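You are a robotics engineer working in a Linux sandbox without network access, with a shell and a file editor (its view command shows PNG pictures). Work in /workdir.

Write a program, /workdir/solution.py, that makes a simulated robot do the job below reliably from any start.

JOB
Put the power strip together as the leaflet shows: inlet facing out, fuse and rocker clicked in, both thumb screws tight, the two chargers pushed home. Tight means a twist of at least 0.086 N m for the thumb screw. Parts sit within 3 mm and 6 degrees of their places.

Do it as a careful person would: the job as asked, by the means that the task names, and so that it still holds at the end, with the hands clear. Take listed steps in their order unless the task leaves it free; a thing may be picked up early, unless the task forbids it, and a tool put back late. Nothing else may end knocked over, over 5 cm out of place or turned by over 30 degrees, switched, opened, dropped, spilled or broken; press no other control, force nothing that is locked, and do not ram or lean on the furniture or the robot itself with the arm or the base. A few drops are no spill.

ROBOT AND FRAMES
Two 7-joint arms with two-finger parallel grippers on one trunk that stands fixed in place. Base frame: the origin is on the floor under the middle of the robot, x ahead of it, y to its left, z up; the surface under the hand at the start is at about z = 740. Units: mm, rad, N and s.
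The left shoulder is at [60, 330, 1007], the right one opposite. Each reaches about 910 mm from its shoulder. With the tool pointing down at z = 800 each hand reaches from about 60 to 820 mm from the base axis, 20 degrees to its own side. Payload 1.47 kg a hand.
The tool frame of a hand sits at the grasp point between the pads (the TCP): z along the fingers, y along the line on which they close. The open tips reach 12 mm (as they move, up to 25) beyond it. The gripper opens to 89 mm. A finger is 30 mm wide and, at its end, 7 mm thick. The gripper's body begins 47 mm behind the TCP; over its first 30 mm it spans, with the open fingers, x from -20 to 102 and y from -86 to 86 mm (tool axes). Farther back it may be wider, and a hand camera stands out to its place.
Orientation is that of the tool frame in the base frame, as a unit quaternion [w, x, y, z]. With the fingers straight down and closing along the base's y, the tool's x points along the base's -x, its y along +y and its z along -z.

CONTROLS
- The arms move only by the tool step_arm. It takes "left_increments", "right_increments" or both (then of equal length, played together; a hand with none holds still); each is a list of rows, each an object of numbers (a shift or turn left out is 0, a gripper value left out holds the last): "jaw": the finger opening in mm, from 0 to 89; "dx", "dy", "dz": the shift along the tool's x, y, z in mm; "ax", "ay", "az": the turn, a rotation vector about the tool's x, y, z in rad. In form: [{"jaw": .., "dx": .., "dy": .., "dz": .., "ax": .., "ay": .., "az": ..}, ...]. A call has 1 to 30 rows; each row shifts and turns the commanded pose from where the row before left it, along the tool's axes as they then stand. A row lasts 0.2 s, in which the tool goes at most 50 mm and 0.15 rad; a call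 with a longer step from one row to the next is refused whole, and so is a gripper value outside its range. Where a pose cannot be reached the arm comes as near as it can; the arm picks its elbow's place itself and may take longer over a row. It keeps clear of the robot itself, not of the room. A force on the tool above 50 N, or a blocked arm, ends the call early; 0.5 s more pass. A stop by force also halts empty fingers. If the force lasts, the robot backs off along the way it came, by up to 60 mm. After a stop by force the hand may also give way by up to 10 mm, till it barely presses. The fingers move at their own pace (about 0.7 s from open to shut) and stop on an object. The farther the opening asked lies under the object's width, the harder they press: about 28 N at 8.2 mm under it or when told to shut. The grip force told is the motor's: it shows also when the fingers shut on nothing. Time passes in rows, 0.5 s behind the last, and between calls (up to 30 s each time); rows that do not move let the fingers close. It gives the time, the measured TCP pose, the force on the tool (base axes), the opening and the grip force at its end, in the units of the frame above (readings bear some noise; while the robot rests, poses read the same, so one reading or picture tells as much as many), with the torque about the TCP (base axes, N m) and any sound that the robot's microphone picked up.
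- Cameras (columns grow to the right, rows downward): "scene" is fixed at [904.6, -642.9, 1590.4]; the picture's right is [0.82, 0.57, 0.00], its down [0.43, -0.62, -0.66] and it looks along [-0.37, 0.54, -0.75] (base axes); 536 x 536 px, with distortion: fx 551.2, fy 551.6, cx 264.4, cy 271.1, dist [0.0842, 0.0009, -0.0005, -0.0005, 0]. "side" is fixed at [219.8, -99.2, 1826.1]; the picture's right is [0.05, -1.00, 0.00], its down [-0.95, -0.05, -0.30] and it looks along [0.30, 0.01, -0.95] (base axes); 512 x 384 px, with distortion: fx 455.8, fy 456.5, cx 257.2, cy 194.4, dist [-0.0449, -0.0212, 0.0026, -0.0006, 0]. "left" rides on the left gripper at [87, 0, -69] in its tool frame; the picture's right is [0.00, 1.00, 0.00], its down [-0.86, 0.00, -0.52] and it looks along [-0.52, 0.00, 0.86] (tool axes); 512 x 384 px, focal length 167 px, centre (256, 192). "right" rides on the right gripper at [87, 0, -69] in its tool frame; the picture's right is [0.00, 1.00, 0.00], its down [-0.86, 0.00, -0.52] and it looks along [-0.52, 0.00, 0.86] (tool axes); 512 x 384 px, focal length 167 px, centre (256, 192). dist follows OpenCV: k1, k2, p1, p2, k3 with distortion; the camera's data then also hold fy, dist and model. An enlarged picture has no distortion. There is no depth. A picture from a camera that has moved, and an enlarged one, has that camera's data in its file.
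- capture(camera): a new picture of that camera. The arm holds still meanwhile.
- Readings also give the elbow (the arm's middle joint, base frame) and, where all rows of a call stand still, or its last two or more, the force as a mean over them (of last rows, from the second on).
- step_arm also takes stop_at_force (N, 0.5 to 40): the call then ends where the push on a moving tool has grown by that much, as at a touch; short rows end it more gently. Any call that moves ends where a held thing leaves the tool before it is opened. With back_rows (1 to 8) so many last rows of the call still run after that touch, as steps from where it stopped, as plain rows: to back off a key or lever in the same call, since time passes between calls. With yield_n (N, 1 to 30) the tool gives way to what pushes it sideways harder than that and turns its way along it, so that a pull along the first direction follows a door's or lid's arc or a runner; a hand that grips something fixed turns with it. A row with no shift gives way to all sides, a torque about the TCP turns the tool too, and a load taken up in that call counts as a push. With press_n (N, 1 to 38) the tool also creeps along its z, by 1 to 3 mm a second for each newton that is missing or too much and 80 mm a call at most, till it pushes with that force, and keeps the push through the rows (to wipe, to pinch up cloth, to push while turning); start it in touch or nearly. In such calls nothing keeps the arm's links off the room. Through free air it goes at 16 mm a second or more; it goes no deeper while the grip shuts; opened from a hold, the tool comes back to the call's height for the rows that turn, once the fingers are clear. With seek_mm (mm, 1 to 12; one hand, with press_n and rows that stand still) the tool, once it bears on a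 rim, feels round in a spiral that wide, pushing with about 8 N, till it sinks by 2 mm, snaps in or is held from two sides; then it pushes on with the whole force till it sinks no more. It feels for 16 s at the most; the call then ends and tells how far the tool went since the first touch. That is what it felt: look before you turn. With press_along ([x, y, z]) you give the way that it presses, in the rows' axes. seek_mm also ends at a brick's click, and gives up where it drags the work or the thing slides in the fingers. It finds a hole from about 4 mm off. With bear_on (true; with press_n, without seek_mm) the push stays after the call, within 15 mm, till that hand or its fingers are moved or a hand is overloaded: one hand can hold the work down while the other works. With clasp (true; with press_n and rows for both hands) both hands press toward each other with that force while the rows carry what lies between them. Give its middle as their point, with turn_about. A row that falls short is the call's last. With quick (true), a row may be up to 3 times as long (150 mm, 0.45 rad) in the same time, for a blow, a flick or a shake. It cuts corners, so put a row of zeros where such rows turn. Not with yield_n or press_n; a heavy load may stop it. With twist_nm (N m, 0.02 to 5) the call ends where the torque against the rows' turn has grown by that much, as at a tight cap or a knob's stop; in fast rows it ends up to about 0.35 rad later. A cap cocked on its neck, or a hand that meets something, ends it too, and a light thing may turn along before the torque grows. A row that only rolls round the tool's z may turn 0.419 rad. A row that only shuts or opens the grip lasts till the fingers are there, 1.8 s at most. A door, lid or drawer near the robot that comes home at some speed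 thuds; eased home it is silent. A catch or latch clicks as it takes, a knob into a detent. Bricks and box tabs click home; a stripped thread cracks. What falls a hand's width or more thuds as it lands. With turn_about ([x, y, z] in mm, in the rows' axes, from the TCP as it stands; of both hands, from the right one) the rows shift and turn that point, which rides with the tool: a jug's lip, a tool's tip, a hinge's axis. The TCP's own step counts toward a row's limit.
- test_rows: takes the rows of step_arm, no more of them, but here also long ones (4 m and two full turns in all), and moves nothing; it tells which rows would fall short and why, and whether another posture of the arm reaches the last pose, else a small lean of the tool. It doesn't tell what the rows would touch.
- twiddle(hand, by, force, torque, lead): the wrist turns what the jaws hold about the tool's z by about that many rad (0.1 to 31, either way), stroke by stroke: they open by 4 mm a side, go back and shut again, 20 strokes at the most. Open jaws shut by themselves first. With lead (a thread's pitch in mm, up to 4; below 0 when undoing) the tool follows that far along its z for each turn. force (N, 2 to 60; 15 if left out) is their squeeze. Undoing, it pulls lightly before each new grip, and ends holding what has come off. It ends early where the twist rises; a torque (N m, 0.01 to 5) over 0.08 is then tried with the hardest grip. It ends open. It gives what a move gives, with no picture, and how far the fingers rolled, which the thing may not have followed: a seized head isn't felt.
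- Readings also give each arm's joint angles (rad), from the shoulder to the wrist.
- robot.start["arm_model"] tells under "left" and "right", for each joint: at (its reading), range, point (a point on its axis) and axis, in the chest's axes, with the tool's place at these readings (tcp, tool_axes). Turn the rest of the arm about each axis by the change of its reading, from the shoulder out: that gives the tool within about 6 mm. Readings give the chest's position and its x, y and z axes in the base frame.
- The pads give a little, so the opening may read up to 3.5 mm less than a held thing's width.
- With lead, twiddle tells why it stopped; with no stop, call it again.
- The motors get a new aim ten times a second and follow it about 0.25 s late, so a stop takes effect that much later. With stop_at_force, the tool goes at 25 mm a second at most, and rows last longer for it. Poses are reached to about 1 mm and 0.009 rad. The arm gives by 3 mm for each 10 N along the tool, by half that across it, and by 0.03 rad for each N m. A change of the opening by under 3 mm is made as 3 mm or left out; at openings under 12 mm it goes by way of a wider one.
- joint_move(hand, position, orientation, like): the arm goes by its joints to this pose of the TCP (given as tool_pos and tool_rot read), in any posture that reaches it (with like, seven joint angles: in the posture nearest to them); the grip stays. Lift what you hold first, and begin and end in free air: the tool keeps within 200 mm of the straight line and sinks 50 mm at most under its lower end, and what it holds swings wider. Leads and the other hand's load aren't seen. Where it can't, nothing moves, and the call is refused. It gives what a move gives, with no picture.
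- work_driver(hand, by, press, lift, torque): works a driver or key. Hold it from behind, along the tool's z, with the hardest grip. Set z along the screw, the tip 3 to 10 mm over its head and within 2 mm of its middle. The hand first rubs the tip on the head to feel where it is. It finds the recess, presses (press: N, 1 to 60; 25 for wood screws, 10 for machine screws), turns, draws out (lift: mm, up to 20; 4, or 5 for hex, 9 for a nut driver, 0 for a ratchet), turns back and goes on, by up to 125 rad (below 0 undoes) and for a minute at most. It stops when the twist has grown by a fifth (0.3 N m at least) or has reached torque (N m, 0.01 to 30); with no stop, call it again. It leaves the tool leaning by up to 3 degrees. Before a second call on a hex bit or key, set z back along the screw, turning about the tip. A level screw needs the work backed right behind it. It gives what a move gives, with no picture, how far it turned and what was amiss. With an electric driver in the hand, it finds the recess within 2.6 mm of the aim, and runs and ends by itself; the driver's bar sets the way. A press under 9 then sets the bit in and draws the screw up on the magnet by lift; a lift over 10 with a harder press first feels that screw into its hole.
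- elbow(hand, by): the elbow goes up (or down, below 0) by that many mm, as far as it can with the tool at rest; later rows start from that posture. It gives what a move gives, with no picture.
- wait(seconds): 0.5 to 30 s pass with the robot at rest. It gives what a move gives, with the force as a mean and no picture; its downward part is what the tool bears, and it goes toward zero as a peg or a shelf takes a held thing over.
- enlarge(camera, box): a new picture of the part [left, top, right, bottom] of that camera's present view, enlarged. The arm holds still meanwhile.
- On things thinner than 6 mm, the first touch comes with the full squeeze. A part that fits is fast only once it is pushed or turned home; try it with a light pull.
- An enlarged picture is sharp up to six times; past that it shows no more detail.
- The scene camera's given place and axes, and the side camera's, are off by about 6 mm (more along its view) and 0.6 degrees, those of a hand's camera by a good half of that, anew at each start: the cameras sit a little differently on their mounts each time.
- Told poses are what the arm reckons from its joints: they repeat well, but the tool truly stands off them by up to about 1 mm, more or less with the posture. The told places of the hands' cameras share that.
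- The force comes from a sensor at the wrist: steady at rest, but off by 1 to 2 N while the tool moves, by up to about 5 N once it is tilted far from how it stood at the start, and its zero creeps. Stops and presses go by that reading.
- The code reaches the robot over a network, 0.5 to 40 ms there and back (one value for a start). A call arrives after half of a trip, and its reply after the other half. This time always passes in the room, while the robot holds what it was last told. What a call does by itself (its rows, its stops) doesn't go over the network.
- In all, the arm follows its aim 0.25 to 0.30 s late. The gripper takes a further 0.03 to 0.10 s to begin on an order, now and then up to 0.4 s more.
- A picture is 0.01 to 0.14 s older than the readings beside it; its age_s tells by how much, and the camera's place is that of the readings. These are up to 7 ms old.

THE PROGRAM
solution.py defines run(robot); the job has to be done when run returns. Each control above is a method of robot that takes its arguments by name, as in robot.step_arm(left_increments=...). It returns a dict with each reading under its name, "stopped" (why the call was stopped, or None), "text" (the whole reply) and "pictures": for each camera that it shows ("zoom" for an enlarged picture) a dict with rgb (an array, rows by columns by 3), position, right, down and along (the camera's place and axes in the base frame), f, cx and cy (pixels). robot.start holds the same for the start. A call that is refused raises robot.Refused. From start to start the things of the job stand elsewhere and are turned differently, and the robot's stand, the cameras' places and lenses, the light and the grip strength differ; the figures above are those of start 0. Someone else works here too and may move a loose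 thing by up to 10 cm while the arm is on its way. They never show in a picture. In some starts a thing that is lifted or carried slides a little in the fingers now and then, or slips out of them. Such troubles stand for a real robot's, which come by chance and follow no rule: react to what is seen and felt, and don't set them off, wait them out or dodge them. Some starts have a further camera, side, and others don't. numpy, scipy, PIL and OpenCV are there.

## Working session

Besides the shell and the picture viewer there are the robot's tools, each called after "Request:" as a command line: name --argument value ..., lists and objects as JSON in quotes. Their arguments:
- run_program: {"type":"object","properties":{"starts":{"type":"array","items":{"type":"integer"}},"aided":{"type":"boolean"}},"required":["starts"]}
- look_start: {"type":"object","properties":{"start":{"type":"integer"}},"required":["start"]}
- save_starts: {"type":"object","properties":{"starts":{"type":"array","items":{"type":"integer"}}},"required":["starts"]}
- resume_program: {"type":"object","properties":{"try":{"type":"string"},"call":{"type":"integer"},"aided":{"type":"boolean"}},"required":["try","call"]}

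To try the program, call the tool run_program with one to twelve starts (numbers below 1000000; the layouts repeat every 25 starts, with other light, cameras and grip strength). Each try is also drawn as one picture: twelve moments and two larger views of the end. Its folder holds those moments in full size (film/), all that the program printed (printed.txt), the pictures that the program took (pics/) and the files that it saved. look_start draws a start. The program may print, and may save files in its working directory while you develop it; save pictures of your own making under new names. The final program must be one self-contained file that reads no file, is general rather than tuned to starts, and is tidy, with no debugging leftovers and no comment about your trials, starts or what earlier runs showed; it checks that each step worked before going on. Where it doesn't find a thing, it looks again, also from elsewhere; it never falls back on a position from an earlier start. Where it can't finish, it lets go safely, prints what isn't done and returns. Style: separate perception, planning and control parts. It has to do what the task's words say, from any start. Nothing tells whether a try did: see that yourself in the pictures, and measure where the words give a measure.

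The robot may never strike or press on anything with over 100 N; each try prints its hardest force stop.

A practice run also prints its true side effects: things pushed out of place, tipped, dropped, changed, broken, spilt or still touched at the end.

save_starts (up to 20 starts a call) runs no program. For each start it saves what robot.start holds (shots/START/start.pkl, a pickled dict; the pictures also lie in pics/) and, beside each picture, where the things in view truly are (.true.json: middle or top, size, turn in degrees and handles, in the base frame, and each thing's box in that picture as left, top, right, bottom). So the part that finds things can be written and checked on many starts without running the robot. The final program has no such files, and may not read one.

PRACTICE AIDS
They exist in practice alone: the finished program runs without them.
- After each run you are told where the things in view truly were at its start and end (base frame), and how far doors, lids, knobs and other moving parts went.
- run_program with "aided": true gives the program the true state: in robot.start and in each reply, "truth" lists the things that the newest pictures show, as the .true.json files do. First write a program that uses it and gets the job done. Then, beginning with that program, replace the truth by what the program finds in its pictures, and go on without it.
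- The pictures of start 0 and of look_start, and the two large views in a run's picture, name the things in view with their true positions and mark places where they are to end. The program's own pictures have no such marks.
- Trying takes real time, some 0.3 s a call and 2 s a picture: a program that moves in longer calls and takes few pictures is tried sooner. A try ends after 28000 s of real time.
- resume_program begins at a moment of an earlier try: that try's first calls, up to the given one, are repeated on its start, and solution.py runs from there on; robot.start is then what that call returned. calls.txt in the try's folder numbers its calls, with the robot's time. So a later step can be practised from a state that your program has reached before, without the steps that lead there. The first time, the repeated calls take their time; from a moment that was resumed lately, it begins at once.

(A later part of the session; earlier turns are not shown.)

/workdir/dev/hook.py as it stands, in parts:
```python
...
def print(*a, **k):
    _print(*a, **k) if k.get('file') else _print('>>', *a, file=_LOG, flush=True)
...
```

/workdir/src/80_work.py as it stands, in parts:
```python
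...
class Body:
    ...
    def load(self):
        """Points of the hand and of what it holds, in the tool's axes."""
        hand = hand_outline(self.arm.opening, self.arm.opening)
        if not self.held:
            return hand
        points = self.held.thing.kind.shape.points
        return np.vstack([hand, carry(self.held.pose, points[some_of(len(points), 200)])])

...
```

View /workdir/runs/054_start5018/film.png

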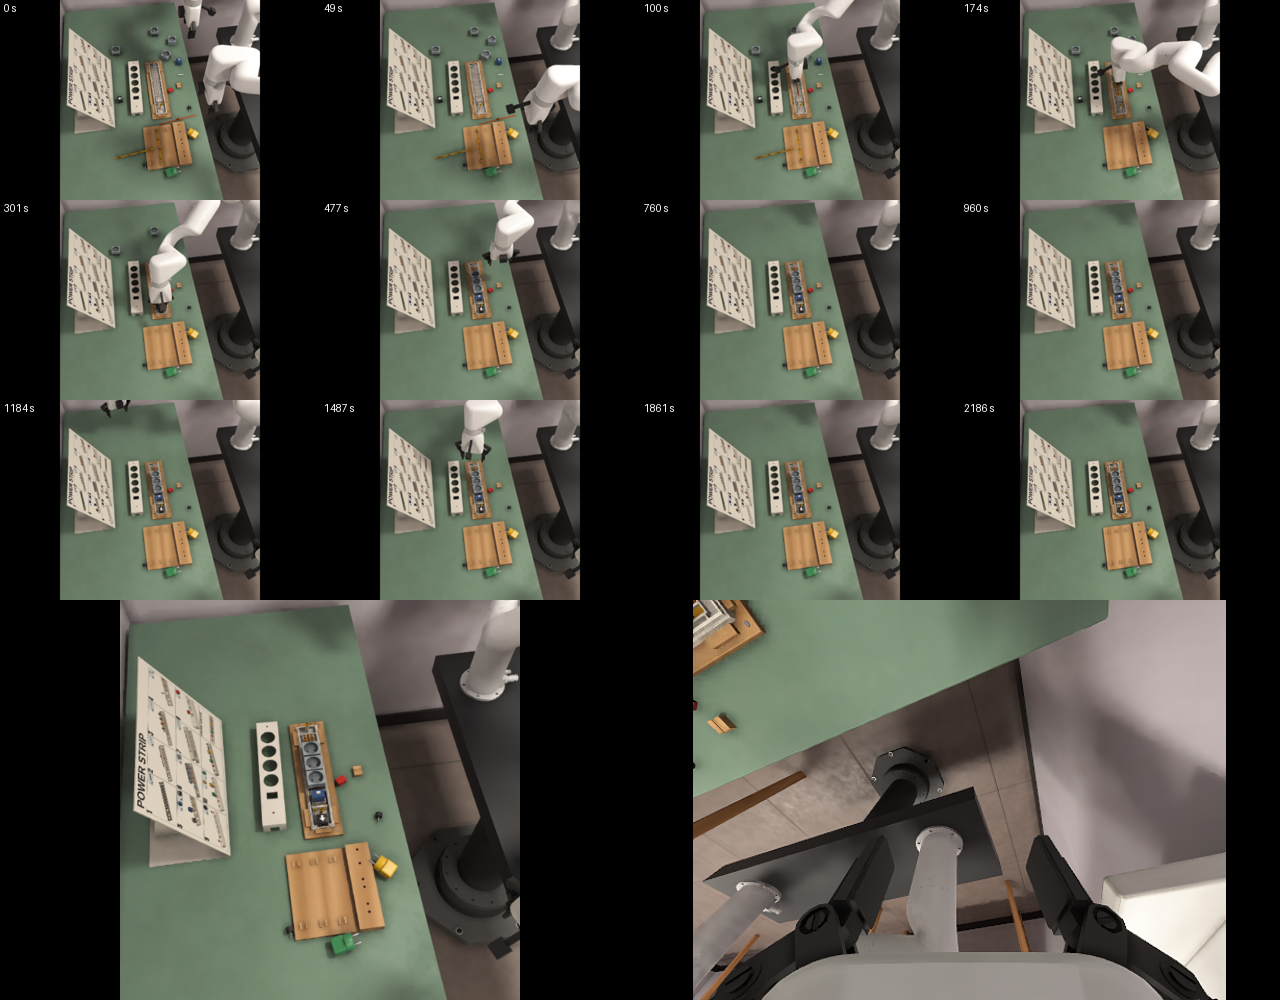

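```bash
cd /workdir && cat src/70_arm.py src/80_work.py
```

```text
# ======================================================================================================================
# Control
# ======================================================================================================================

BRISK, WARY, GENTLE = 30, 5, 1.2    # mm a row
RIM = 1.8, 9                        # a part that bears so much too high is on the rim of its seat


class Trouble(Exception):
    """A step didn't go as it should."""


class Refusal(Trouble):
    """The robot won't make a move."""


def poses_between(start, goal, stride):
    step = offset(goal, start)
    count = int(max(length(step[:3]) / stride, length(step[3:]) / 0.1)) + 1
    return [nudged(start, step * (k + 1) / count) for k in range(count)]


class Arm:
    """An arm's readings and its plain moves."""

    def __init__(self, robot, hand):
        self.robot, self.hand = robot, hand
        self.camera = Camera(robot, self)
        self._read(robot.start)
        self.aim = self.pose
        self.gripped_width = 0.0
        self.heard_click = False

    def _read(self, reply):
        rotation = Rotation.from_quat(np.roll(reply[f"{self.hand}_tool_rot"], -1)).as_matrix()
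        self.pose = frame(rotation, reply[f"{self.hand}_tool_pos"])
        self.joints = np.array(reply[f"{self.hand}_joint angles"])
        self.force = np.array(reply[f"{self.hand}_contact_force"])
        self.opening = max(reply[f"{self.hand}_grip_width"], 0)
        self.pinching = self.opening > 1.5 and reply[f"{self.hand}_finger_force"] > 3

    def _call(self, control, **arguments):
        try:
            reply = control(**arguments)
        except self.robot.Refused as refusal:
            raise Refusal(f"a move was refused: {refusal}") from None
        self._read(reply)
        self.heard_click |= bool(re.search(r"heard:.*(snap|click)", reply["text"]))
        if reply["stopped"] or "out of reach" in reply["text"]:
            self.aim = self.pose
        if self.opening < max(self.gripped_width - 5, 0.5 * self.gripped_width):
            self.gripped_width = 0.0
            raise Trouble("the part slipped from the fingers")
        return reply

    def follow(self, poses, jaw=None, **options):
        """Moves through the poses, a row for each. Tells whether it was stopped, which only options allow for."""
        for first in range(0, len(poses), 30):
            rows = []
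            for pose in poses[first:first + 30]:
                step, self.aim = offset(inverse(self.aim) @ pose, np.eye(4)), pose
                rows.append(dict(zip(("dx", "dy", "dz", "ax", "ay", "az"), step.tolist())))
            if jaw is not None:
                rows[0]["jaw"] = float(min(jaw, WIDEST))
            reply = self._call(self.robot.step_arm, **{f"{self.hand}_increments": rows}, **options)
            if reply["stopped"] and options:
                return True
            if reply["stopped"] or ("out of reach" in reply["text"] and length((pose - self.pose)[:3, 3]) > 2):
                raise Trouble(f"a move fell short: {reply['stopped'] or 'out of reach'}")
        return False

    def move(self, goal, stride=BRISK):
        self.follow(poses_between(self.aim, goal, stride))

    def feel(self, goal, stride=GENTLE, force=3.5):
        """Moves toward a pose till it touches something. Tells whether it did."""
        return self.follow(poses_between(self.aim, goal, stride), stop_at_force=force)

    def move_warily(self, goal):
        if self.feel(goal, WARY, 5):
            raise Trouble("the hand met something on its way down")

    def press(self, force):
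        """Pushes down. A loaded arm strains outward, so it aims inward, and gives way to any sideways force left."""
        way = unit(0.25 * unit((SHOULDERS[self.hand] - self.aim[:3, 3]) * (X + Y)) - Z)
        relieved = shifted(self.aim, np.clip(0.2 * self.force, -2, 2) * (X + Y))
        self.follow([relieved] * 3, press_n=force, press_along=(way @ self.aim[:3, :3]).tolist())
        self.aim = self.pose

    def seek(self):
        """Feels round for the hole whose rim the held part bears on. Ends with a stop, which takes the strain out."""
        if not self.follow([self.aim] * 2, press_n=8, seek_mm=3, press_along=(-self.aim[2, :3]).tolist()):
            self.feel(shifted(self.aim, -8 * Z), force=2)
        self.aim = self.pose

    def set_jaw(self, opening):
        self.gripped_width = 0.0
        if abs(opening - self.opening) > 1:
            self.follow([self.aim] * int(2 + abs(opening - self.opening) / 25), jaw=opening)

    def swing(self, start, end):
        """Goes from posture to posture, in pieces so short that the robot takes them and the tool hardly swerves."""
        tools = arm_at(self.hand, np.linspace(start, end, 9))[0]
        places, orientation = tools[:, :3, 3], np.roll(Rotation.from_matrix(tools[-1, :3, :3]).as_quat(), 1)
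        if (length(places - np.linspace(places[0], places[-1], 9)).max() < 120
                and places[:, 2].min() > places[[0, -1], 2].min() - 30):
            with suppress(Refusal):
                reply = self._call(self.robot.joint_move, hand=self.hand, position=places[-1].tolist(),
                                   orientation=orientation.tolist(), like=end.tolist())
                if reply["stopped"]:
                    raise Trouble(f"the arm was stopped on its way: {reply['stopped']}")
                self.aim = tools[-1]
                return
        if np.abs(end - start).max() < 0.2:
            self.move(tools[-1])
        else:
            self.swing(start, (start + end) / 2)
            self.swing((start + end) / 2, end)

    def twiddle(self, angle, lead, torque):
        """Turns what is between the fingers. Tells whether the twist rose to the torque."""
        reply = self._call(self.robot.twiddle, hand=self.hand, by=angle, force=15, torque=torque, lead=lead)
        self.aim = self.pose
        return "torque asked" in (reply["stopped"] or "")
FAR_VIEWS = (340, 130), (350, 0, -350)
CLOSE_VIEWS = (90, 240, 390), (480, 240, 0, -240, -480)
WEIGHING_ERROR = 0.9


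class Body:
    """Gets about and looks about, with one hand at a time while the other waits aside."""

    def __init__(self, robot):
        self.scene = Scene()
        self.arms = {hand: Arm(robot, hand) for hand in HANDS}
        self.arm = self.arms["right"]
        self.held = None
        self.intent = None          # the pose of the tool that is being worked toward

    def room(self):
        return Room(self.scene, [self.held and self.held.thing])

    def load(self):
        """Points of the hand and of what it holds, in the tool's axes."""
        hand = hand_outline(self.arm.opening, self.arm.opening)
        if not self.held:
            return hand
        points = self.held.thing.kind.shape.points
        return np.vstack([hand, carry(self.held.pose, points[some_of(len(points), 200)])])

    def travel(self, tool, like=None):
        """Goes to a pose in free air; first up, if there is no free way from where the hand is."""
        room = self.room()
        joints = room.posture(self.arm.hand, tool, like)[0]
        for _ in range(0 if joints is None else 3):
            if way := room.way(self.arm.hand, self.arm.joints, joints, self.load()):
                for start, end in itertools.pairwise([self.arm.joints, *way]):
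                    self.arm.swing(start, end)
                return
            self.withdraw(40)
        raise Trouble("no free way was found for the arm")

    def hover_over(self, tool, like):
        self.intent = tool
        self.travel(shifted(tool, max(self.room().rise_needed(tool, self.load()), 30 if self.held else 50) * Z), like)

    def withdraw(self, least=0):
        """Goes straight up, slowly at first, till the hand and its load are clear, or as far as the arm reaches."""
        start, rise = self.arm.aim, min(max(self.room().rise_needed(self.arm.pose, self.load()), least), 150)
        heights = np.r_[np.arange(WARY, min(rise, 16), WARY), np.arange(30, rise, 15), rise]
        poses = [shifted(start, height * Z) for height in heights]
        self.arm.follow([pose for pose in poses if pose is poses[0] or len(postures(self.arm.hand, pose)[0])])

    def leave(self):
        if self.arm.pinching:
            self.arm.set_jaw(self.arm.opening + LEAST_PLAY)
        self.withdraw(45)
        self.arm.set_jaw(WIDEST)

    def park(self):
        self.travel(PARKED[self.arm.hand])

    def use(self, hand):
        if hand != self.arm.hand:
            self.park()
            self.arm = self.arms[hand]

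    def prepare(self):
        """Brings the hands before the table, and learns its colour, its bounds and the cameras' places on them."""
        for arm in self.arms.values():
            arm.move(shifted(arm.aim, (np.clip(arm.aim[1, 3], -350, 350) - arm.aim[1, 3]) * Y))
            arm.camera.learn_colours(arm.camera.picture((256, 192), 1))
            self.scene.learn_table(arm.camera.picture((256, 192), 1))
            for opening in (WIDEST, 60, 36, 16):
                arm.set_jaw(opening)
                arm.camera.study_fingers()
            arm.set_jaw(WIDEST)
        self.use("left")

    def look_at(self, point, distance, yaw=0, slant=0):
        """Brings a camera over a point, the busy hand's if that can do it. Tells whether it got there."""
        for hand in sorted(HANDS, key=lambda hand: length(point - SHOULDERS[hand]) + 60 * (hand != self.arm.hand)):
            tool = viewpoint(self.room(), hand, point, distance, yaw, slant)
            if tool is not None:
                with suppress(Trouble):
                    self.use(hand)
                    self.travel(tool)
                    return True
        return False

    def study(self, thing):
        """Goes round a thing to measure it from several sides."""
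        corners, thing.disturbed = carry(thing.pose, thing.kind.shape.corners), False
        pictures = [self.scene.close_up(self.arm.camera, corners, 35, [thing]) for yaw in (110, 0, -110)
                    if self.look_at(thing.position, 200, yaw * DEG, 28 * DEG)]
        if len(pictures) > 1:
            self.scene.study(pictures, thing)

    def look_over(self, point, distance, yaw=0):
        """Scans the table around a point, and studies what has been disturbed."""
        if self.look_at(point * (X + Y) + TABLE * Z, distance, yaw):
            self.scene.scan(self.arm.camera)
        for thing in [thing for thing in self.scene.things if thing.loose and thing.disturbed]:
            self.study(thing)

    def outlooks(self, aheads, asides):
        """Points spread over the table, from its left to its right."""
        origin = np.array([self.scene.table_low[0], (self.scene.table_low[1] + self.scene.table_high[1]) / 2, TABLE])
        return [origin + (ahead, aside, 0) for aside in asides for ahead in aheads]

    def survey(self):
        for point in self.outlooks(*FAR_VIEWS):
            self.look_over(point, 370)

    def look_for_lost(self):
        """Looks from several sides at where things have lately been lost from sight."""
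        places = {kind: self.scene.last_places[kind] for kind in self.scene.lately_lost}
        self.scene.lately_lost.clear()
        for kind, place in places.items():
            for distance, yaw in ((330, 0), (260, 90), (260, -90)):
                if kind in self.scene.missing():
                    self.look_over(place, distance, yaw * DEG)

    def find(self, kind):
        """Looks for a missing thing all over the table, then closer and from other sides."""
        near = self.scene.last_places.get(kind, self.arm.pose[:3, 3])
        for grid, distance, yaw in ((FAR_VIEWS, 370, 0), (CLOSE_VIEWS, 260, 70)):
            for k, point in enumerate(sorted(self.outlooks(*grid), key=lambda point: length(point - near))):
                if kind in self.scene.missing():
                    self.look_over(point, distance, (-1) ** k * yaw * DEG)
        if kind in self.scene.missing():
            raise Trouble(f"the {kind.name} wasn't found")


class Handler(Body):
    """Picks parts up, puts them down and sets them into their seats."""

    def locate(self, seat, margin=60):
        return locate_seat(self.scene, self.arm.camera, seat, self.held, margin)

    def check_held(self):
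        if not measure_held(self.scene, self.arm.camera, self.held):
            raise Trouble(f"the {self.held.thing.kind.name} isn't made out between the fingers")

    def approach(self, things, goal):
        """Plans a carry and comes to hover over its thing, till what is seen from there bears the plan out."""
        for _ in range(3):
            thing, transfer = plan_fetch(self.scene, things, goal)
            if not transfer:
                self.scene.forget(min(things, key=lambda thing: thing.score))
                raise Trouble(f"no grip on the {things[0].kind.name} was found")
            grip, twin = transfer.grip, inverse(thing.pose) @ transfer.source.part
            tool = transfer.source.part @ grip.tool
            gap = Room(self.scene, [thing]).gap(tool, grip.width, grip.opening())
            self.use(transfer.hand)
            self.hover_over(tool, transfer.source.joints)
            if not self.look_again(thing):
                self.look_over(thing.position, 240, heading(tool[:3, 0]) + 90 * DEG)
                if not {thing, *things} <= set(self.scene.things):
                    self.intent = None
                    raise Trouble("a part isn't where it was")
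                self.use(transfer.hand)
                self.hover_over(tool, transfer.source.joints)
                self.look_again(thing)
            transfer.source.part = thing.pose @ twin
            change, tool = offset(transfer.source.part @ grip.tool, tool), transfer.source.part @ grip.tool
            if (length(change[:3]) < 15 and length(change[3:]) < 8 * DEG
                    and Room(self.scene, [thing]).gap(tool, grip.width, grip.opening()) > min(0.7 * gap, 2)):
                return thing, transfer
        raise Trouble("what is seen doesn't bear any plan out")

    def look_again(self, thing):
        """Measures a thing and its neighbours anew. Tells whether it shows well and none of them has gone."""
        sights = {other: self.scene.follow(self.arm.camera, other) for other in self.scene.things
                  if other.loose and other.distance_to(thing.position) < 100}
        thing.disturbed = sights[thing] == "gone" or (thing.score < GOOD and not thing.studied)
        return sights[thing] == "seen" and not thing.disturbed and "gone" not in sights.values()

    def pick(self, thing, transfer):
        arm, grip, room = self.arm, transfer.grip, Room(self.scene, [thing])
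        tool = transfer.source.part @ grip.tool
        opening = next((grip.opening(play) for play in (14, 11, 8)
                        if room.gap(tool, grip.width, grip.opening(play)) > 2.5), grip.opening())
        tips = carry(tool, hand_outline(grip.width, opening))
        height = (tips[:, 2] - self.scene.ground(tips)).min()
        thing.disturbed, thing.studied = True, False
        arm.set_jaw(opening)
        unladen = arm.force[2]
        arm.move(poised(tool, (arm.aim - tool)[2, 3]))
        arm.move_warily(shifted(tool, max(3 - height, 0) * Z))
        if height < 3:
            touched = arm.feel(shifted(tool, -(height + 4) * Z), GENTLE / 2, 3)
            rise = max(height - 0.8, 0) + fingertip(grip.width) - fingertip(opening)
            arm.move(shifted(arm.aim, rise * Z) if touched else tool)
        arm.set_jaw(0)
        if not within(arm.opening - grip.width, max(-4.5, -0.6 * grip.width), 3):
            width = arm.opening
            arm.set_jaw(opening)
            raise Trouble(f"the fingers shut to {width:.1f} mm, not on the {thing.kind.name}")
        self.held, arm.gripped_width = Held(thing, inverse(grip.tool)), min(arm.opening, grip.width)
        self.lift(unladen)

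    def lift(self, unladen):
        """Raises the part just gripped. If its weight shows that more is coming along, it is left where it was."""
        arm, start = self.arm, self.arm.aim
        self.withdraw(30)
        if unladen - arm.force[2] > self.held.thing.kind.weight + WEIGHING_ERROR:
            arm.feel(start, force=10)
            self.let_go(LEAST_PLAY)
            raise Trouble("the part is fast to something")
        self.check_held()

    def carry_over(self, transfer, goal):
        """Brings the held part over where it is to go, and chooses that anew whenever it has slid in the fingers."""
        reached = None
        for _ in range(4):
            transfer = revise_transfer(self.scene, self.held, transfer, goal)
            if not transfer:
                break
            if transfer is reached:
                return transfer
            self.hover_over(transfer.target.part @ inverse(self.held.pose), transfer.target.joints)
            self.check_held()
            reached = transfer
        raise Trouble(f"the {self.held.thing.kind.name} can't be set down as it sits in the fingers")

    def let_go(self, play):
        thing, thing.pose, self.held = self.held.thing, self.arm.pose @ self.held.pose, None
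        self.arm.set_jaw(max(self.arm.opening + (26 if canted(self.arm.aim) else play), 12))
        if canted(self.arm.aim):
            self.arm.move_warily(drawn_back(self.arm.aim))
        self.leave()

    def height_over(self, part):
        return (self.arm.pose @ self.held.pose - part)[2, 3]

    def lower(self, part, way_in=()):
        """Lowers the held part, by way of any offsets from a pose, till it bears on something or is under that."""
        bottom = shifted(self.arm.aim, -self.height_over(part) * Z)
        for shift in (*way_in, -3.5 * Z):
            if self.arm.feel(shifted(bottom, shift)):
                break

    def put_down(self, part):
        thing = self.held.thing
        self.arm.move_warily(shifted(part, 7 * Z) @ inverse(self.held.pose))
        self.lower(part)
        self.let_go(10)
        thing.pose = resting(thing.kind, nearest_rest(thing.kind, part[:3, :3]), thing.position, TABLE)
        thing.disturbed = False

    def line_up(self, seat, twin):
        """Brings the held part just over its seat, as measured from close by. Gives the pose to let it go in."""
        for _ in range(2):
            part = shifted(self.locate(seat), seat.standoff * Z) @ twin
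            entry = max(5 - self.room().headroom(carry(part, seat.kind.shape.points)), 7)
            self.arm.move_warily(shifted(part, entry * Z) @ inverse(self.held.pose))
            before = self.held.pose
            self.check_held()
            if length(carry(self.held.pose - before, seat.kind.shape.corners)).max() < 1:
                break
        return part

    def insert(self, seat, twin):
        """Sets the held part into its seat, feeling for that if it lands on the rim."""
        for _ in range(3):
            part = self.line_up(seat, twin)
            self.lower(part, [part[:3, :3] @ shift for shift in seat.way_in])
            if within(self.height_over(part), *RIM):
                self.arm.seek()
            if self.height_over(part) < min(RIM):
                return self.let_go(LEAST_PLAY)
            self.withdraw(15)
            self.check_held()
            self.hover_over(part @ inverse(self.held.pose), self.arm.joints)
        raise Trouble(f"the {seat.kind.name} doesn't go into its seat")

    def bring(self, things, seat=None):
        """Takes one of the things to a seat, by way of the table as often as need be, or else out of the way."""
        for _ in range(6):
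            goal = seat and shifted(expected_pose(self.scene, seat), seat.standoff * Z)
            thing, transfer = self.approach(things, goal)
            self.pick(thing, transfer)
            transfer = self.carry_over(transfer, goal)
            if transfer.final:
                self.insert(seat, inverse(goal) @ transfer.target.part)
                return thing
            self.put_down(transfer.target.part)
            if thing in things and not seat:
                return thing
            things = [thing] if thing in things else things
        raise Trouble(f"the {things[0].kind.name} doesn't come to lie as planned")

    def free_hand(self):
        """After trouble: goes clear, and lays what the fingers may still hold on a bare piece of the table."""
        arm, held = self.arm, self.held
        arm.gripped_width = 0.0
        if held:
            held.thing.pose = arm.pose @ held.pose
            self.scene.forget(held.thing)
            with suppress(Trouble):
                self.withdraw(30)
                if arm.opening > 1.5:
                    self.lay_aside()
            with suppress(Trouble):
                if arm.opening > 1.5:
                    return self.let_go(12)
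            self.held = None
        with suppress(Trouble):
            self.leave()

    def lay_aside(self):
        """Feels its way down to the table, on the nearest bare spot that the hand can get to as it is turned."""
        arm, room, load = self.arm, self.room(), self.load()
        part = carry(arm.aim @ self.held.pose, self.held.thing.kind.shape.corners)
        for spot in bare_spots(room, part)[:90:2]:
            tool = shifted(arm.aim, np.r_[spot - part.mean(0)[:2], TABLE - carry(arm.aim, load)[:, 2].min()])
            if room.working_posture(arm.hand, tool)[0] is not None:
                self.hover_over(shifted(tool, 20 * Z), arm.joints)
                break
        arm.feel(shifted(arm.aim, (TABLE - arm.aim[2, 3]) * Z), 2 * GENTLE)
        self.scene.last_places[self.held.thing.kind] = arm.pose[:3, 3]
```

```bash
cd /workdir && cat dev/pic.py; ls runs/054_start5018/pics | sed -n 1,6p; python3 - <<'E'
import json,glob,re
import numpy as np
fs=sorted(glob.glob('runs/054_start5018/pics/*.json'), key=lambda f:int(re.match(r'\d+',f.split('/')[-1]).group()))
print(len(fs))
for f in fs:
    n=int(re.match(r'\d+',f.split('/')[-1]).group())
    if 255<=n<=362:
        d=json.load(open(f)); print(f.split('/')[-1], np.round(d['position']), np.round(d['along'],2))
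E
```

```text
#!/usr/bin/env python3
# dev/pic.py RUNGLOB cols scale call...   (call 'pN' = panorama from N..N+3) -> v/a.png
import glob,cv2,numpy as np,sys
R=glob.glob(f'/workdir/runs/{sys.argv[1]}*')[0];cols,sc=int(sys.argv[2]),float(sys.argv[3])
ns=[int(l.split()[0]) for l in open(R+'/calls.txt') if 'enlarge' in l];fs=sorted(glob.glob(R+'/pics/*_zoom.png'),key=lambda f:int(f.split('/')[-1][:-9]));F=dict(zip(ns[-len(fs):],fs));L=[]
for a in sys.argv[4:]:
    if a[0]=='p': n=int(a[1:]);t=[cv2.imread(F[n+k]) for k in range(4)];im=np.vstack([np.hstack(t[:2]),np.hstack(t[2:])])
    elif a[0]=='f': im=cv2.imread(glob.glob(f'{R}/f{int(a[1:]):04d}_*')[0])
    else: im=cv2.imread(F[int(a)])
    im=cv2.resize(im,(int(512*sc),int(384*sc)),interpolation=cv2.INTER_AREA);cv2.putText(im,a,(3,im.shape[0]-5),0,.5,(255,255,0),1);L.append(im)
while len(L)%cols:L.append(np.zeros_like(L[0]))
cv2.imwrite('/workdir/v/a.png',np.vstack([np.hstack(L[i:i+cols]) for i in range(0,len(L),cols)]))
000_left.json
000_left.png
000_right.json
000_right.png
000_scene.json
000_scene.png
1922
256_zoom.json [675.  -4. 908.] [-0.52  0.   -0.85]
257_zoom.json [675.  -4. 907.] [-0.52  0.   -0.85]
259_zoom.json [674.  -4. 888.] [-0.52  0.01 -0.85]
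265_zoom.json [673.  -4. 912.] [-0.52  0.01 -0.85]
266_zoom.json [673.  -4. 912.] [-0.52  0.01 -0.85]
268_zoom.json [842. -24. 930.] [-0.28 -0.05 -0.96]
269_zoom.json [842. -24. 930.] [-0.28 -0.05 -0.96]
276_zoom.json [840. -23. 905.] [-0.27 -0.05 -0.96]
279_zoom.json [585. 126. 945.] [-0.01 -0.3  -0.95]
280_zoom.json [585. 126. 945.] [-0.01 -0.3  -0.95]
282_zoom.json [585. 124. 925.] [-0.01 -0.29 -0.96]
289_zoom.json [586. 123. 929.] [-0.01 -0.3  -0.96]
290_zoom.json [586. 123. 929.] [-0.01 -0.3  -0.96]
292_zoom.json [ 542. -402.  896.] [-0.5   0.11 -0.86]
293_zoom.json [ 542. -402.  896.] [-0.51  0.11 -0.86]
294_zoom.json [ 542. -402.  896.] [-0.51  0.11 -0.86]
301_zoom.json [ 542. -402.  875.] [-0.51  0.11 -0.86]
304_zoom.json [587.  36. 915.] [-0.01 -0.52 -0.85]
305_zoom.json [587.  37. 915.] [-0.01 -0.52 -0.85]
307_zoom.json [586.  34. 895.] [-0.   -0.51 -0.86]
314_zoom.json [586.  35. 907.] [-0.   -0.51 -0.86]
315_zoom.json [586.  35. 907.] [-0.   -0.51 -0.86]
317_zoom.json [ 576. -336.  896.] [-0.4   0.33 -0.86]
323_zoom.json [ 576. -335.  878.] [-0.4   0.33 -0.86]
327_zoom.json [586. -11. 920.] [ 0.   -0.52 -0.86]
328_zoom.json [586. -11. 920.] [ 0.   -0.52 -0.86]
330_zoom.json [586. -11. 899.] [ 0.   -0.52 -0.86]
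336_zoom.json [586. -11. 906.] [-0.   -0.52 -0.86]
337_zoom.json [586. -11. 906.] [-0.   -0.52 -0.86]
340_zoom.json [ 543. -557.  896.] [ 0.04  0.52 -0.86]
346_zoom.json [ 544. -557.  876.] [ 0.04  0.52 -0.85]
349_zoom.json [586. -55. 920.] [-0.   -0.52 -0.86]
350_zoom.json [585. -55. 920.] [ 0.   -0.52 -0.86]
352_zoom.json [586. -56. 900.] [ 0.   -0.52 -0.86]
359_zoom.json [586. -56. 906.] [ 0.   -0.52 -0.86]
360_zoom.json [586. -56. 906.] [ 0.   -0.52 -0.86]
362_zoom.json [ 680. -349.  873.] [ 0.72 -0.04 -0.69]
```

```bash
cd /workdir && cat src/50_reach.py src/60_plan.py
```

```text
# ======================================================================================================================
# Planning
# ======================================================================================================================

SHOULDERS = {"left": np.array([60.0, 330, 1007]), "right": np.array([60.0, -330, 1007])}
JOINT_SIGNS = {"left": np.array([-1, 1, -1, 1, -1, 1, -1]), "right": np.ones(7)}
JOINTS_LOW = np.array([-3.05, -2.02, -3.05, -0.05, -3.05, -1.66, -3.05])
JOINTS_HIGH = np.array([3.05, 2.06, 3.05, 3.16, 3.05, 3.1, 3.05])
UPPER_ARM, FOREARM, WRIST_TO_TCP = np.array([[52.5, 0, 293], [-77.5, 0, 342.5], [-76, 0, 246.8]])
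STRAIGHT_ELBOW = 0.3998
FINGERS_DOWN = turn(np.pi * X)
PARKED = {hand: frame(turn(side * 20 * DEG * Z) @ FINGERS_DOWN, (290, side * 470, 1020))
          for hand, side in zip(HANDS, (1, -1))}
UNDERSIDE = np.vstack([-Z, *(turn(a * Z) @ unit(X - dip * Z) for dip in (0, 1) for a in spread(0, 2 * np.pi, 0.8))])


def turns(axis, angles):
    """The rotation matrices for many angles about one axis."""
    skew, angles = np.cross(np.eye(3), axis), angles[:, None, None]
    return np.eye(3) + np.sin(angles) * skew + (1 - np.cos(angles)) * (skew @ skew)


def arm_at(hand, joints):
    """For each row of joint angles: the tool's pose, and points on the underside of the arm."""
    q = (joints * JOINT_SIGNS[hand]).T
    upper = turns(Z, q[0]) @ turns(Y, q[1]) @ turns(Z, q[2])
    fore = upper @ turns(Y, q[3])
    last = fore @ turns(Z, q[4]) @ turns(Y, q[5])
    elbow = SHOULDERS[hand] + upper @ UPPER_ARM
    wrist = elbow + fore @ FOREARM
    tools = np.tile(np.eye(4), (len(joints), 1, 1))
    tools[:, :3, :3], tools[:, :3, 3] = last @ turns(Z, q[6] + np.pi), wrist + last @ WRIST_TO_TCP
    balls = ((elbow, 90), (wrist - 170 * fore[..., 2], 65), (wrist, 80), (tools[:, :3, 3] - 240 * last[..., 2], 50))
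    return tools, np.hstack([centre[:, None] + radius * UNDERSIDE for centre, radius in balls])


def postures(hand, tool):
    """Joint angles that give the tool this pose, one set for each roll of the wrist, and how awkward each is."""
    roll, branch = np.tile(np.linspace(-2.85, 2.85, 229), 2), np.repeat([1, -1], 229)
    last = tool[:3, :3] @ turns(Z, -roll - np.pi)
    reach = tool[:3, 3] - last @ WRIST_TO_TCP - SHOULDERS[hand]
    upper_length, fore_length, out = length(UPPER_ARM), length(FOREARM), unit(reach)
    stretch = (dot(reach, reach) - upper_length ** 2 - fore_length ** 2) / (2 * upper_length * fore_length)
    bend = np.arccos(np.clip(stretch, -1, 1)) + STRAIGHT_ELBOW
    slant = np.arctan2(*(UPPER_ARM + turns(Y, bend) @ FOREARM).T[::2])
    across = last[..., 1] - dot(last[..., 1], out)[:, None] * out
    cosine = -dot(last[..., 1], out) / np.tan(bend - slant) / length(across)
    sine = branch * np.sqrt(np.maximum(1 - cosine ** 2, 0))
    inward = unit(cosine[:, None] * across + sine[:, None] * np.cross(out, across))
    upper = np.stack([inward, np.cross(out, inward), out], -1) @ turns(Y, -slant)
    wrist = (upper @ turns(Y, bend)).swapaxes(1, 2) @ last
    side = np.where(upper[:, 2, 0] < 0, 1, -1)
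    joints = JOINT_SIGNS[hand] * np.c_[
        np.arctan2(side * upper[:, 1, 2], side * upper[:, 0, 2]), side * np.arccos(np.clip(upper[:, 2, 2], -1, 1)),
        np.arctan2(side * upper[:, 2, 1], -side * upper[:, 2, 0]), bend, np.arctan2(-wrist[:, 0, 1], wrist[:, 1, 1]),
        np.arctan2(-wrist[:, 2, 0], wrist[:, 2, 2]), roll]
    level = unit(np.cross(Z, out))
    swivel = np.arctan2(dot(inward, level), -dot(inward, np.cross(out, level)))
    awkward = (0.5 * swivel ** 2 + 0.08 * joints[:, 4] ** 2 + 0.02 * roll ** 2 + 4 * np.maximum(stretch - 0.85, 0)
               + 1.5 * np.maximum(0.4 - np.abs(joints[:, 5]), 0) ** 2 + (joints[:, 5] < 0.15))
    possible = (within(stretch, -0.75, 0.985) & (np.abs(cosine) < 1) & (np.abs(swivel) < 1.3)
                & within(joints, JOINTS_LOW + 0.15, JOINTS_HIGH - 0.15).all(1))
    return joints[possible], awkward[possible]


def clear_of_other_arm(hand, points):
    """Whether the points (second last axis) keep away from the parked arm, as seen from above."""
    other = HANDS[1 - HANDS.index(hand)]
    along_arm = np.linspace(SHOULDERS[other], PARKED[other][:3, 3], 3)
    return length((points[..., None, :] - along_arm)[..., :2]).min((-1, -2)) > 205


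def canted(tool):
    """Whether the hand lies on its side, with one finger under what it holds."""
    return abs(tool[2, 1]) > MOST_CANT


def drawn_back(tool):
    return shifted(tool, -42 * tool[:3, 2] * (X + Y))


def poised(tool, height):
    """Where the tool has to come down from, for its pads to pass along the faces that they are to hold."""
    along_pads = Z - tool[2, 1] * tool[:3, 1]
    return shifted(tool, height * (Z + along_pads * (X + Y) / max(along_pads[2], 0.5)))


class Room:
    """What the arm, the hand and a held part have to keep clear of."""
    CELL, CELLS, CORNER = 5, (300, 480), np.array([-200, -1200])

    def __init__(self, scene, without=()):
        self.scene, self._near = scene, {}
        self.points = np.vstack([np.empty((0, 3)), *(thing.points for thing in scene.things if thing not in without)])
        self.places = self.CORNER + self.CELL * np.stack(np.indices(self.CELLS), -1)
        tops = np.full(self.CELLS, TABLE, np.float32)
        np.maximum.at(tops, self.cells(self.points), self.points[:, 2])
        bare = (tops == TABLE) & within(self.places, scene.table_low, scene.table_high).all(2)
        self.elbow_room = self.CELL * cv2.distanceTransform(np.uint8(bare), cv2.DIST_L2, 5)
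        tops[~within(self.places[..., 1], min(scene.table_low[1], -600), max(scene.table_high[1], 600))] = 2000
        self.heights = cv2.dilate(tops, cv2.getStructuringElement(cv2.MORPH_ELLIPSE, (7, 7)))

    def cells(self, points):
        index = np.clip(np.int32(np.rint((points[..., :2] - self.CORNER) / self.CELL)), 0, np.array(self.CELLS) - 1)
        return index[..., 0], index[..., 1]

    def headroom(self, points):
        """The least height of the points (second last axis) over what is under or close beside them."""
        return (points[..., 2] - self.heights[self.cells(points)]).min(-1)

    def gap(self, tool, shut, opened, most=6):
        """The distance, if under most, between the hand and the nearest thing. The fingertips are tried first."""
        hand, to_hand = hand_shape(round(shut), round(opened)), inverse(tool @ FINGER_AXES)
        tips = tuple(carry(tool, 20 * Z).round(-1))
        if tips not in self._near:
            self._near[tips] = self.points[length(self.points - tips) < 35][::3]
        return hand.gap_to(carry(to_hand, self._near[tips]), 1) and hand.gap_to(carry(to_hand, self.points), most)

    def misgivings(self, tools):
        """A cost for poses of the tool like those at which something has gone wrong."""
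        return sum(2.5 * np.exp(-(((tools - failed) * (2.2, 2.2, 2.2, 0.03)) ** 2).sum((-1, -2)))
                   for failed in self.scene.setbacks)

    def posture(self, hand, tool, like=None):
        """The best joint angles for a pose, or the nearest to given ones, and their cost; none and inf if none do."""
        joints, costs = postures(hand, tool)
        costs = costs if like is None else 0.2 * costs + length(joints - like) ** 2
        for index in np.split(costs.argsort(), [1]) if len(joints) else ():
            undersides = arm_at(hand, joints[index])[1]
            clear = index[(self.headroom(undersides) > 15) & clear_of_other_arm(hand, undersides)]
            if len(clear):
                return joints[clear[0]], costs[clear[0]]
        return None, np.inf

    def working_posture(self, hand, tool, height=70):
        """The same for a pose that the tool has to come down to, from a height over it, and get away from again."""
        joints, cost = self.posture(hand, tool)
        free = cost < np.inf and len(postures(hand, shifted(tool, height * Z))[0])
        if free and abs(tool[2, 1]) > 0.15:
            free = len(postures(hand, poised(tool, height))[0])
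        if free and canted(tool):
            free = self.gap(drawn_back(tool), 0, 60) and self.posture(hand, drawn_back(tool))[1] < np.inf
        return (joints, cost) if free else (None, np.inf)

    def rise_needed(self, tool, load):
        """How far the tool has to go up before it and its load (points in its axes) can be moved about."""
        return max(25 - self.headroom(carry(tool, load)), 0)

    def passable(self, hand, start, end, load):
        tools, undersides = arm_at(hand, np.linspace(start, end, 3 + int(30 * np.abs(end - start).max())))
        heights = self.headroom(np.array([carry(tool, load) for tool in tools]))
        return self.headroom(undersides)[1:].min() > 5 and heights.min() > min(12, heights[0] - 3, heights[-1] - 3)

    def way(self, hand, start, end, load):
        """Postures to pass through, up to the end: as low a way as is free, drawn in toward the robot if need be."""
        ends = list(zip(arm_at(hand, np.array([start, end]))[0], (start, end)))
        for inward, up in ((0, 0), (0, 40), (60, 30), (0, 90), (140, 70), (60, 160), (240, 130), (160, 260)):
            first, second = (self.posture(hand, shifted(tool, up * Z + np.clip(pull, -inward, inward)), joints)[0]
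                             for tool, joints in ends
                             for pull in [np.clip(tool[:3, 3], (330, -300, 0), (330, 300, np.inf)) - tool[:3, 3]])
            for vias in ([first], [second], [first, second]) if up else ([],):
                stations = [start, *vias, end]
                if all(via is not None for via in vias) and all(
                        self.passable(hand, a, b, load) for a, b in itertools.pairwise(stations)):
                    return stations[1:]
        return None


def viewpoint(room, hand, point, distance, yaw, slant):
    """A pose of the tool that has its camera look down on a point at a slant, or as nearly so as the arm reaches."""
    rotation = turn(yaw * Z) @ FINGERS_DOWN @ turn((10 * DEG - slant / 2) * Y)
    eye = point + distance * turn(yaw * Z) @ turn(slant * Y) @ Z
    upright = frame(rotation, eye - rotation @ CAMERA_IN_TOOL[:3, 3])
    for lean in np.arange(0, 50, 7) * DEG:
        tool = swung(upright, lean * unit(np.cross(Z, SHOULDERS[hand] - point)), point)
        if not room.rise_needed(tool, hand_outline(0, WIDEST)) and room.posture(hand, tool)[1] < 1:
            return tool
    return None


LEAST_PLAY = 5
STOP_COST = 1.5
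PAD_HALF_WIDTH, PAD_INSET = 15, 1.5


@dataclass
class Grip:
    """The tool's pose in a part's axes, the part's width between the pads, and how poor the hold is."""
    tool: np.ndarray
    width: float
    cost: float

    def opening(self, play=LEAST_PLAY):
        return max(self.width + play, 12)


def grips_on_pinch(kind, pinch, axis):
    """Grips on two opposite faces: from all round, shallow and deep, and with the pads' middles or their sides."""
    middle, half = (pinch.low + pinch.high) / 2, (pinch.high - pinch.low) / 2
    across, width = np.eye(3)[axis], 2 * half[axis]
    face = np.array(list(itertools.product(*([0] if i == axis else spread(-half[i], half[i], 1) for i in range(3)))))
    hand = hand_shape(round(width) + 2, round(width) + LEAST_PLAY)
    approaches = [*turns(across, np.arange(24) * 15 * DEG) @ np.roll(across, 1),
                  *(-up for up in kind.rests if up @ across == 0 and np.abs(up).max() < 1)]
    for ahead, flip in itertools.product(approaches, (1,) if kind.symmetry == ROUND and axis < 2 else (1, -1)):
        axes = np.array([np.cross(flip * across, ahead), flip * across, ahead]).T
        sideways, _, deep = (face @ axes).T
        for reach, slide in itertools.product((3, 5, 7, 9, 12, 15, 18, 22, 26), (0, 6, -6, 11, -11, 14, -14)):
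            tip = deep.min() + reach
            inset = np.minimum(PAD_HALF_WIDTH - np.abs(sideways - slide), tip - PAD_INSET - deep)
            touched = face[inset > 0]
            tool = frame(axes, middle + axes @ (slide, 0, tip - fingertip(width)))
            if len(touched) > 3 and hand.gap_to(carry(inverse(tool @ FINGER_AXES), kind.shape.points), 1) > 0.3:
                lever = length(np.cross(touched.mean(0) + middle, across))
                cost = (2.5 + 0.1 * lever) / length(touched.std(0)) + 2 / inset.max() + 0.025 * abs(slide)
                yield Grip(tool, width, cost)


class Grips:
    """Grips, with their tool poses, their costs and the corners of their hands as arrays."""

    def __init__(self, grips):
        self.each = grips
        self.tools, self.costs = np.array([grip.tool for grip in grips]), np.float32([grip.cost for grip in grips])
        self.outlines = np.array([carry(grip.tool, hand_outline(grip.width, grip.opening())) for grip in grips])


@lru_cache(maxsize=None)
def grips_of(kind):
    return Grips([replace(grip, cost=grip.cost + drawback) for pinch, axis, drawback in kind.pinches
                  for grip in grips_on_pinch(kind, pinch, axis) if grip.cost < 4])


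@dataclass
class Hold:
    """A part's pose and the posture of the arm that holds it there."""
    part: np.ndarray
    joints: np.ndarray


@dataclass
class Transfer:
    """One carry of a part: which hand takes it how, where from and where to, and the cost of its whole route."""
    hand: str
    grip: Grip
    source: Hold
    target: Hold
    cost: float
    final: bool


class Placement:
    """A part at a pose, and what it costs either hand to hold it there by each grip.

    The costs begin as estimates and are worked out in full only for the grips that come into question."""
    ALLOWANCE = 0.4

    def __init__(self, room, kind, pose, grips, in_seat=False):
        self.room, self.grips, self.joints = room, grips, {}
        twins = pose @ kind.twins
        self.twins = twins[(np.abs(twins[:, 2, :3] @ grips.tools[:, :3, 1].T) < kind.most_cant).any(1)]
        tools = self.twins[:, None] @ grips.tools
        lean, cant = np.arccos(np.clip(-tools[..., 2, 2], -1, 1)), np.abs(tools[..., 2, 1])
        height = (grips.outlines @ self.twins[:, 2, :3].T).min(1).T + pose[2, 3] - TABLE
        fit = (height > 0.1) & (lean < 92 * DEG) & (cant < kind.most_cant) & (in_seat * grips.costs < MAKESHIFT)
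        costs = np.where(fit, grips.costs / 2, np.inf) + room.misgivings(tools)
        costs += (kind.lean_cost if in_seat else 0.6) * lean ** 2 + 3 * cant + 0.6 / np.clip(height, 1, 4)
        flanges = tools[..., :3, 3] - WRIST_TO_TCP[2] * tools[..., :3, 2]
        self.costs = self.ALLOWANCE + np.float32([
            costs + np.interp(length(flanges - SHOULDERS[hand]), (660, 725), (0, 0.3), right=np.inf) for hand in HANDS])
        self.lowest = self.costs.min(1, initial=np.inf)

    def work_out(self, hand, twin, index):
        grip = self.grips.each[index]
        tool = self.twins[twin] @ grip.tool
        gap, joints, cost = self.room.gap(tool, grip.width, grip.opening()), None, np.inf
        if gap > 0.2:
            joints, cost = self.room.working_posture(HANDS[hand], tool)
        else:
            self.costs[:, twin, index] = np.inf
        self.joints[hand, twin, index] = joints
        self.costs[hand, twin, index] += cost + closeness(gap) - self.ALLOWANCE
        self.lowest[:, index] = self.costs[:, :, index].min(1)

    def hold(self, hand, index):
        """The cheapest way for a hand to hold the part by a grip, or None if its cost had to be worked out first."""
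        key = hand, self.costs[hand, :, index].argmin(), index
        return Hold(self.twins[key[1]], self.joints[key]) if key in self.joints else self.work_out(*key)


def closeness(gap):
    """The cost of passing things so closely."""
    return 2.5 / (gap + 0.3) - 0.39


def cheapest_route(source, stops, targets, limit):
    """The first carry of the cheapest route to one of the targets, by way of any of the stops."""
    nodes = [source, *targets, *stops]
    lowest = np.array([node.lowest.ravel() for node in nodes])
    links = np.array([(row + lowest).min(1) for row in lowest], float)
    while targets:
        costs, before = dijkstra(links + STOP_COST, indices=0, return_predecessors=True)
        route = [1 + costs[1:1 + len(targets)].argmin()]
        if costs[route[0]] - STOP_COST >= limit:
            break
        while route[0]:
            route.insert(0, before[route[0]])
        keys = [(node, *divmod((lowest[a] + lowest[b]).argmin(), len(source.grips.each)))
                for a, b in itertools.pairwise(route) for node in (a, b)]
        changed = next((node for node, hand, index in [keys[-1], *keys] if not nodes[node].hold(hand, index)), None)
        if changed is None:
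            _, hand, index = keys[0]
            return Transfer(HANDS[hand], source.grips.each[index], source.hold(hand, index),
                            nodes[route[1]].hold(hand, index), costs[route[-1]] - STOP_COST, len(route) == 2)
        lowest[changed] = nodes[changed].lowest.ravel()
        links[changed] = links[:, changed] = (lowest[changed] + lowest).min(1)
    return None


def bare_spots(room, outline, drawbacks=None):
    """Places on the table for the middle of an outline, the best first: with room around it, and close to it."""
    places, middle = room.places[::4, ::4][room.elbow_room[::4, ::4] > 25], outline.mean(0)[:2]
    space = np.minimum(room.elbow_room[room.cells(places[:, None] + outline[:, :2] - middle)].min(1), 55)
    costs = drawbacks(places) if drawbacks else 0.1 * length(places - middle)
    costs = costs + sum(30 * (length(places - tool[:2, 3]) < 50) for tool in room.scene.setbacks)
    return places[np.argsort(costs - space + 1e3 * (space < 15))]


def table_stops(room, kind, near, grips):
    """Free places to put a part down, in each way that it can lie: close to a point, and where both hands reach."""
    def reaches(places):
        return np.array([length(places - SHOULDERS[hand][:2]) for hand in HANDS])

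    wishes = (lambda places: 0.1 * np.abs(reaches(places).min(0) - 480) + 0.03 * length(places - near[:2]),
              lambda places: 0.15 * np.maximum(reaches(places).max(0), 560))
    stops = []
    for up, yaw in itertools.product(kind.rests + kind.unsteady, np.arange(12) * 30 * DEG):
        if abs(up[2]) < 1 or yaw < 1.99 * np.pi / kind.symmetry:
            rotation = turn(yaw * Z) @ turn(aligning(up, Z))
            outline = kind.shape.points[some_of(len(kind.shape.points), 80)] @ rotation.T
            for place in {tuple(bare_spots(room, outline, wish)[0] - outline.mean(0)[:2]) for wish in wishes}:
                stops.append(Placement(room, kind, resting(kind, rotation, place, TABLE), grips))
    return stops


def plan_transfer(scene, thing, goal=None):
    """The next carry that brings a part toward a goal pose or, if there is none, out of the way."""
    room, kind, grips = Room(scene, [thing]), thing.kind, grips_of(thing.kind)
    source = Placement(room, kind, thing.pose, grips)
    if goal is None:
        aside = cheapest_route(source, [], table_stops(room, kind, thing.position, grips), 40)
        return aside and replace(aside, final=False)
    targets = [Placement(room, kind, goal, grips, in_seat=True)]
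    direct = cheapest_route(source, [], targets, 9)
    if direct and direct.cost < 5:
        return direct
    stops = table_stops(room, kind, thing.position, grips)
    return cheapest_route(source, stops, targets, direct.cost if direct else 40) or direct


def best_hold(placements, hand, limit):
    """The best hold at one of these placements for a hand that has its part already, and so only one grip."""
    key = HANDS.index(hand), 0
    while (best := min(placements, key=lambda placement: placement.lowest[key])).lowest[key] < limit:
        if hold := best.hold(*key):
            return hold
    return None


def revise_transfer(scene, held, transfer, goal):
    """The carry as it can still be made if the part has come to sit otherwise in the fingers, or None."""
    room, kind, grip = Room(scene, [held.thing]), held.thing.kind, replace(transfer.grip, tool=inverse(held.pose))
    tips = corners_of(box(16, grip.width / 2, around(fingertip(grip.width), 1), ""))
    if length(carry(grip.tool, tips) - carry(transfer.grip.tool, tips)).max() < 2:
        return transfer
    grips = Grips([replace(grip, cost=0)])
    for pose, limit in [(goal, 9)] if transfer.final else [(goal, 3), (transfer.target.part, 9)]:
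        final = pose is goal
        if pose is not None and (hold := best_hold([Placement(room, kind, pose, grips, final)], transfer.hand, limit)):
            return replace(transfer, grip=grip, target=hold, final=final)
    hold = best_hold(table_stops(room, kind, held.thing.position, grips), transfer.hand, 9)
    return hold and replace(transfer, grip=grip, target=hold, final=False)


def plan_fetch(scene, things, goal):
    """The thing to take next and its carry: the handiest of these things, or one in their way, or one to topple."""
    gaps = {other: min(other.distance_to(thing.position) for thing in things)
            for other in scene.things if other.loose and other not in things}
    neighbours = sorted((other for other in gaps if gaps[other] < 65), key=gaps.get)
    upturned = [thing for thing in things if thing.kind.unsteady and thing.pose[2, 2] < -0.5]
    for candidates, aim in [(things, goal), *(([other], None) for other in upturned + neighbours[:2])]:
        plans = [(thing, transfer) for thing in candidates if (transfer := plan_transfer(scene, thing, aim))]
        if plans:
            return min(plans, key=lambda plan: plan[1].cost)
    return None, None


def plan_touch(room, busy_hand, spot, opening, most_lean, yaws=12):
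    """The hand, the tool's pose and the posture for bringing the fingertips down on a spot.

    The fingers close along the spot's y, or one of so many directions spread evenly from there."""
    options, point = [], spot[:3, 3]
    for hand, lean, yaw in itertools.product(HANDS, np.arange(0, most_lean + 0.01, 5 * DEG), np.arange(yaws) / yaws):
        rotation = turn((2 * np.pi * yaw + heading(spot[:3, 0])) * Z) @ FINGERS_DOWN
        axis = unit(np.cross(Z, SHOULDERS[hand] - point))
        rotation = turn(lean * max([*rotation.T, *-rotation.T], key=axis.dot)) @ rotation
        tips = hand_outline(opening, opening) @ rotation.T
        tool = frame(rotation, point - tips[tips[:, 2] < tips[:, 2].min() + 0.5].mean(0))
        joints, cost = room.working_posture(hand, tool, 52)
        cost += 4 * lean + 20 * abs(rotation[2, 0]) + 0.3 * (hand != busy_hand) + room.misgivings(tool)
        if cost < np.inf:
            options.append((cost + closeness(room.gap(tool, opening, opening)), hand, tool, joints))
    return min(options, key=lambda option: option[0])[1:] if options else None
```

```bash
cd /workdir && python3 - <<'E'
import json,glob,re
import numpy as np
R='runs/054_start5018'
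ns=[int(l.split()[0]) for l in open(R+'/calls.txt') if 'enlarge' in l]
fs=sorted(glob.glob(R+'/pics/*_zoom.json'),key=lambda f:int(f.split('/')[-1][:-10]))
print(len(ns),len(fs))
for n,f in zip(ns[-len(fs):],fs):
    if 285<=n<=362:
        d=json.load(open(f)); print(n,f.split('/')[-1], np.round(d['position']), np.round(d['along'],2))
E
sed -n 330,357p runs/054_start5018/calls.txt | tr '\n' ';'; dev/pic.py '054*5018' 3 0.8 331 335 337 344 350 p357
```

```text
1918 1918
289 323_zoom.json [ 576. -335.  878.] [-0.4   0.33 -0.86]
292 327_zoom.json [586. -11. 920.] [ 0.   -0.52 -0.86]
293 328_zoom.json [586. -11. 920.] [ 0.   -0.52 -0.86]
295 330_zoom.json [586. -11. 899.] [ 0.   -0.52 -0.86]
301 336_zoom.json [586. -11. 906.] [-0.   -0.52 -0.86]
302 337_zoom.json [586. -11. 906.] [-0.   -0.52 -0.86]
304 340_zoom.json [ 543. -557.  896.] [ 0.04  0.52 -0.86]
310 346_zoom.json [ 544. -557.  876.] [ 0.04  0.52 -0.85]
313 349_zoom.json [586. -55. 920.] [-0.   -0.52 -0.86]
314 350_zoom.json [585. -55. 920.] [ 0.   -0.52 -0.86]
316 352_zoom.json [586. -56. 900.] [ 0.   -0.52 -0.86]
322 359_zoom.json [586. -56. 906.] [ 0.   -0.52 -0.86]
323 360_zoom.json [586. -56. 906.] [ 0.   -0.52 -0.86]
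325 362_zoom.json [ 680. -349.  873.] [ 0.72 -0.04 -0.69]
331 368_zoom.json [ 680. -350.  853.] [ 0.72 -0.04 -0.69]
335 373_zoom.json [ 409. -273.  851.] [ 0.36  0.62 -0.69]
337 375_zoom.json [ 409. -270.  859.] [ 0.35  0.59 -0.73]
344 382_zoom.json [ 536. -226.  895.] [-0.45  0.26 -0.86]
350 388_zoom.json [ 535. -226.  877.] [-0.45  0.26 -0.86]
357 396_zoom.json [ 471. -181. 1070.] [-0.36 -0.   -0.93]
358 397_zoom.json [ 471. -181. 1070.] [-0.36 -0.   -0.93]
359 398_zoom.json [ 471. -181. 1070.] [-0.36 -0.   -0.93]
360 399_zoom.json [ 471. -181. 1070.] [-0.36 -0.   -0.93]
361 400_zoom.json [ 471. -181. 1069.] [-0.36 -0.   -0.93]
362 401_zoom.json [ 471. -182. 1069.] [-0.36 -0.   -0.93]
330 418.4 s step_arm;331 418.4 s enlarge;332 419.6 s joint_move;333 425.9 s joint_move;334 426.9 s joint_move;335 426.9 s enlarge;336 428.3 s joint_move;337 428.3 s enlarge;338 430.2 s step_arm;339 432.4 s step_arm;340 433.6 s step_arm;341 435.4 s step_arm;342 437.0 s step_arm;343 439.3 s joint_move;344 439.3 s enlarge;345 441.1 s step_arm;346 441.9 s step_arm;347 444.4 s step_arm;348 446.0 s step_arm;349 447.4 s step_arm;350 447.4 s enlarge;351 448.8 s joint_move;352 450.1 s joint_move;353 451.5 s step_arm;354 453.1 s step_arm;355 455.2 s step_arm;356 456.5 s joint_move;357 456.5 s enlarge;
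```

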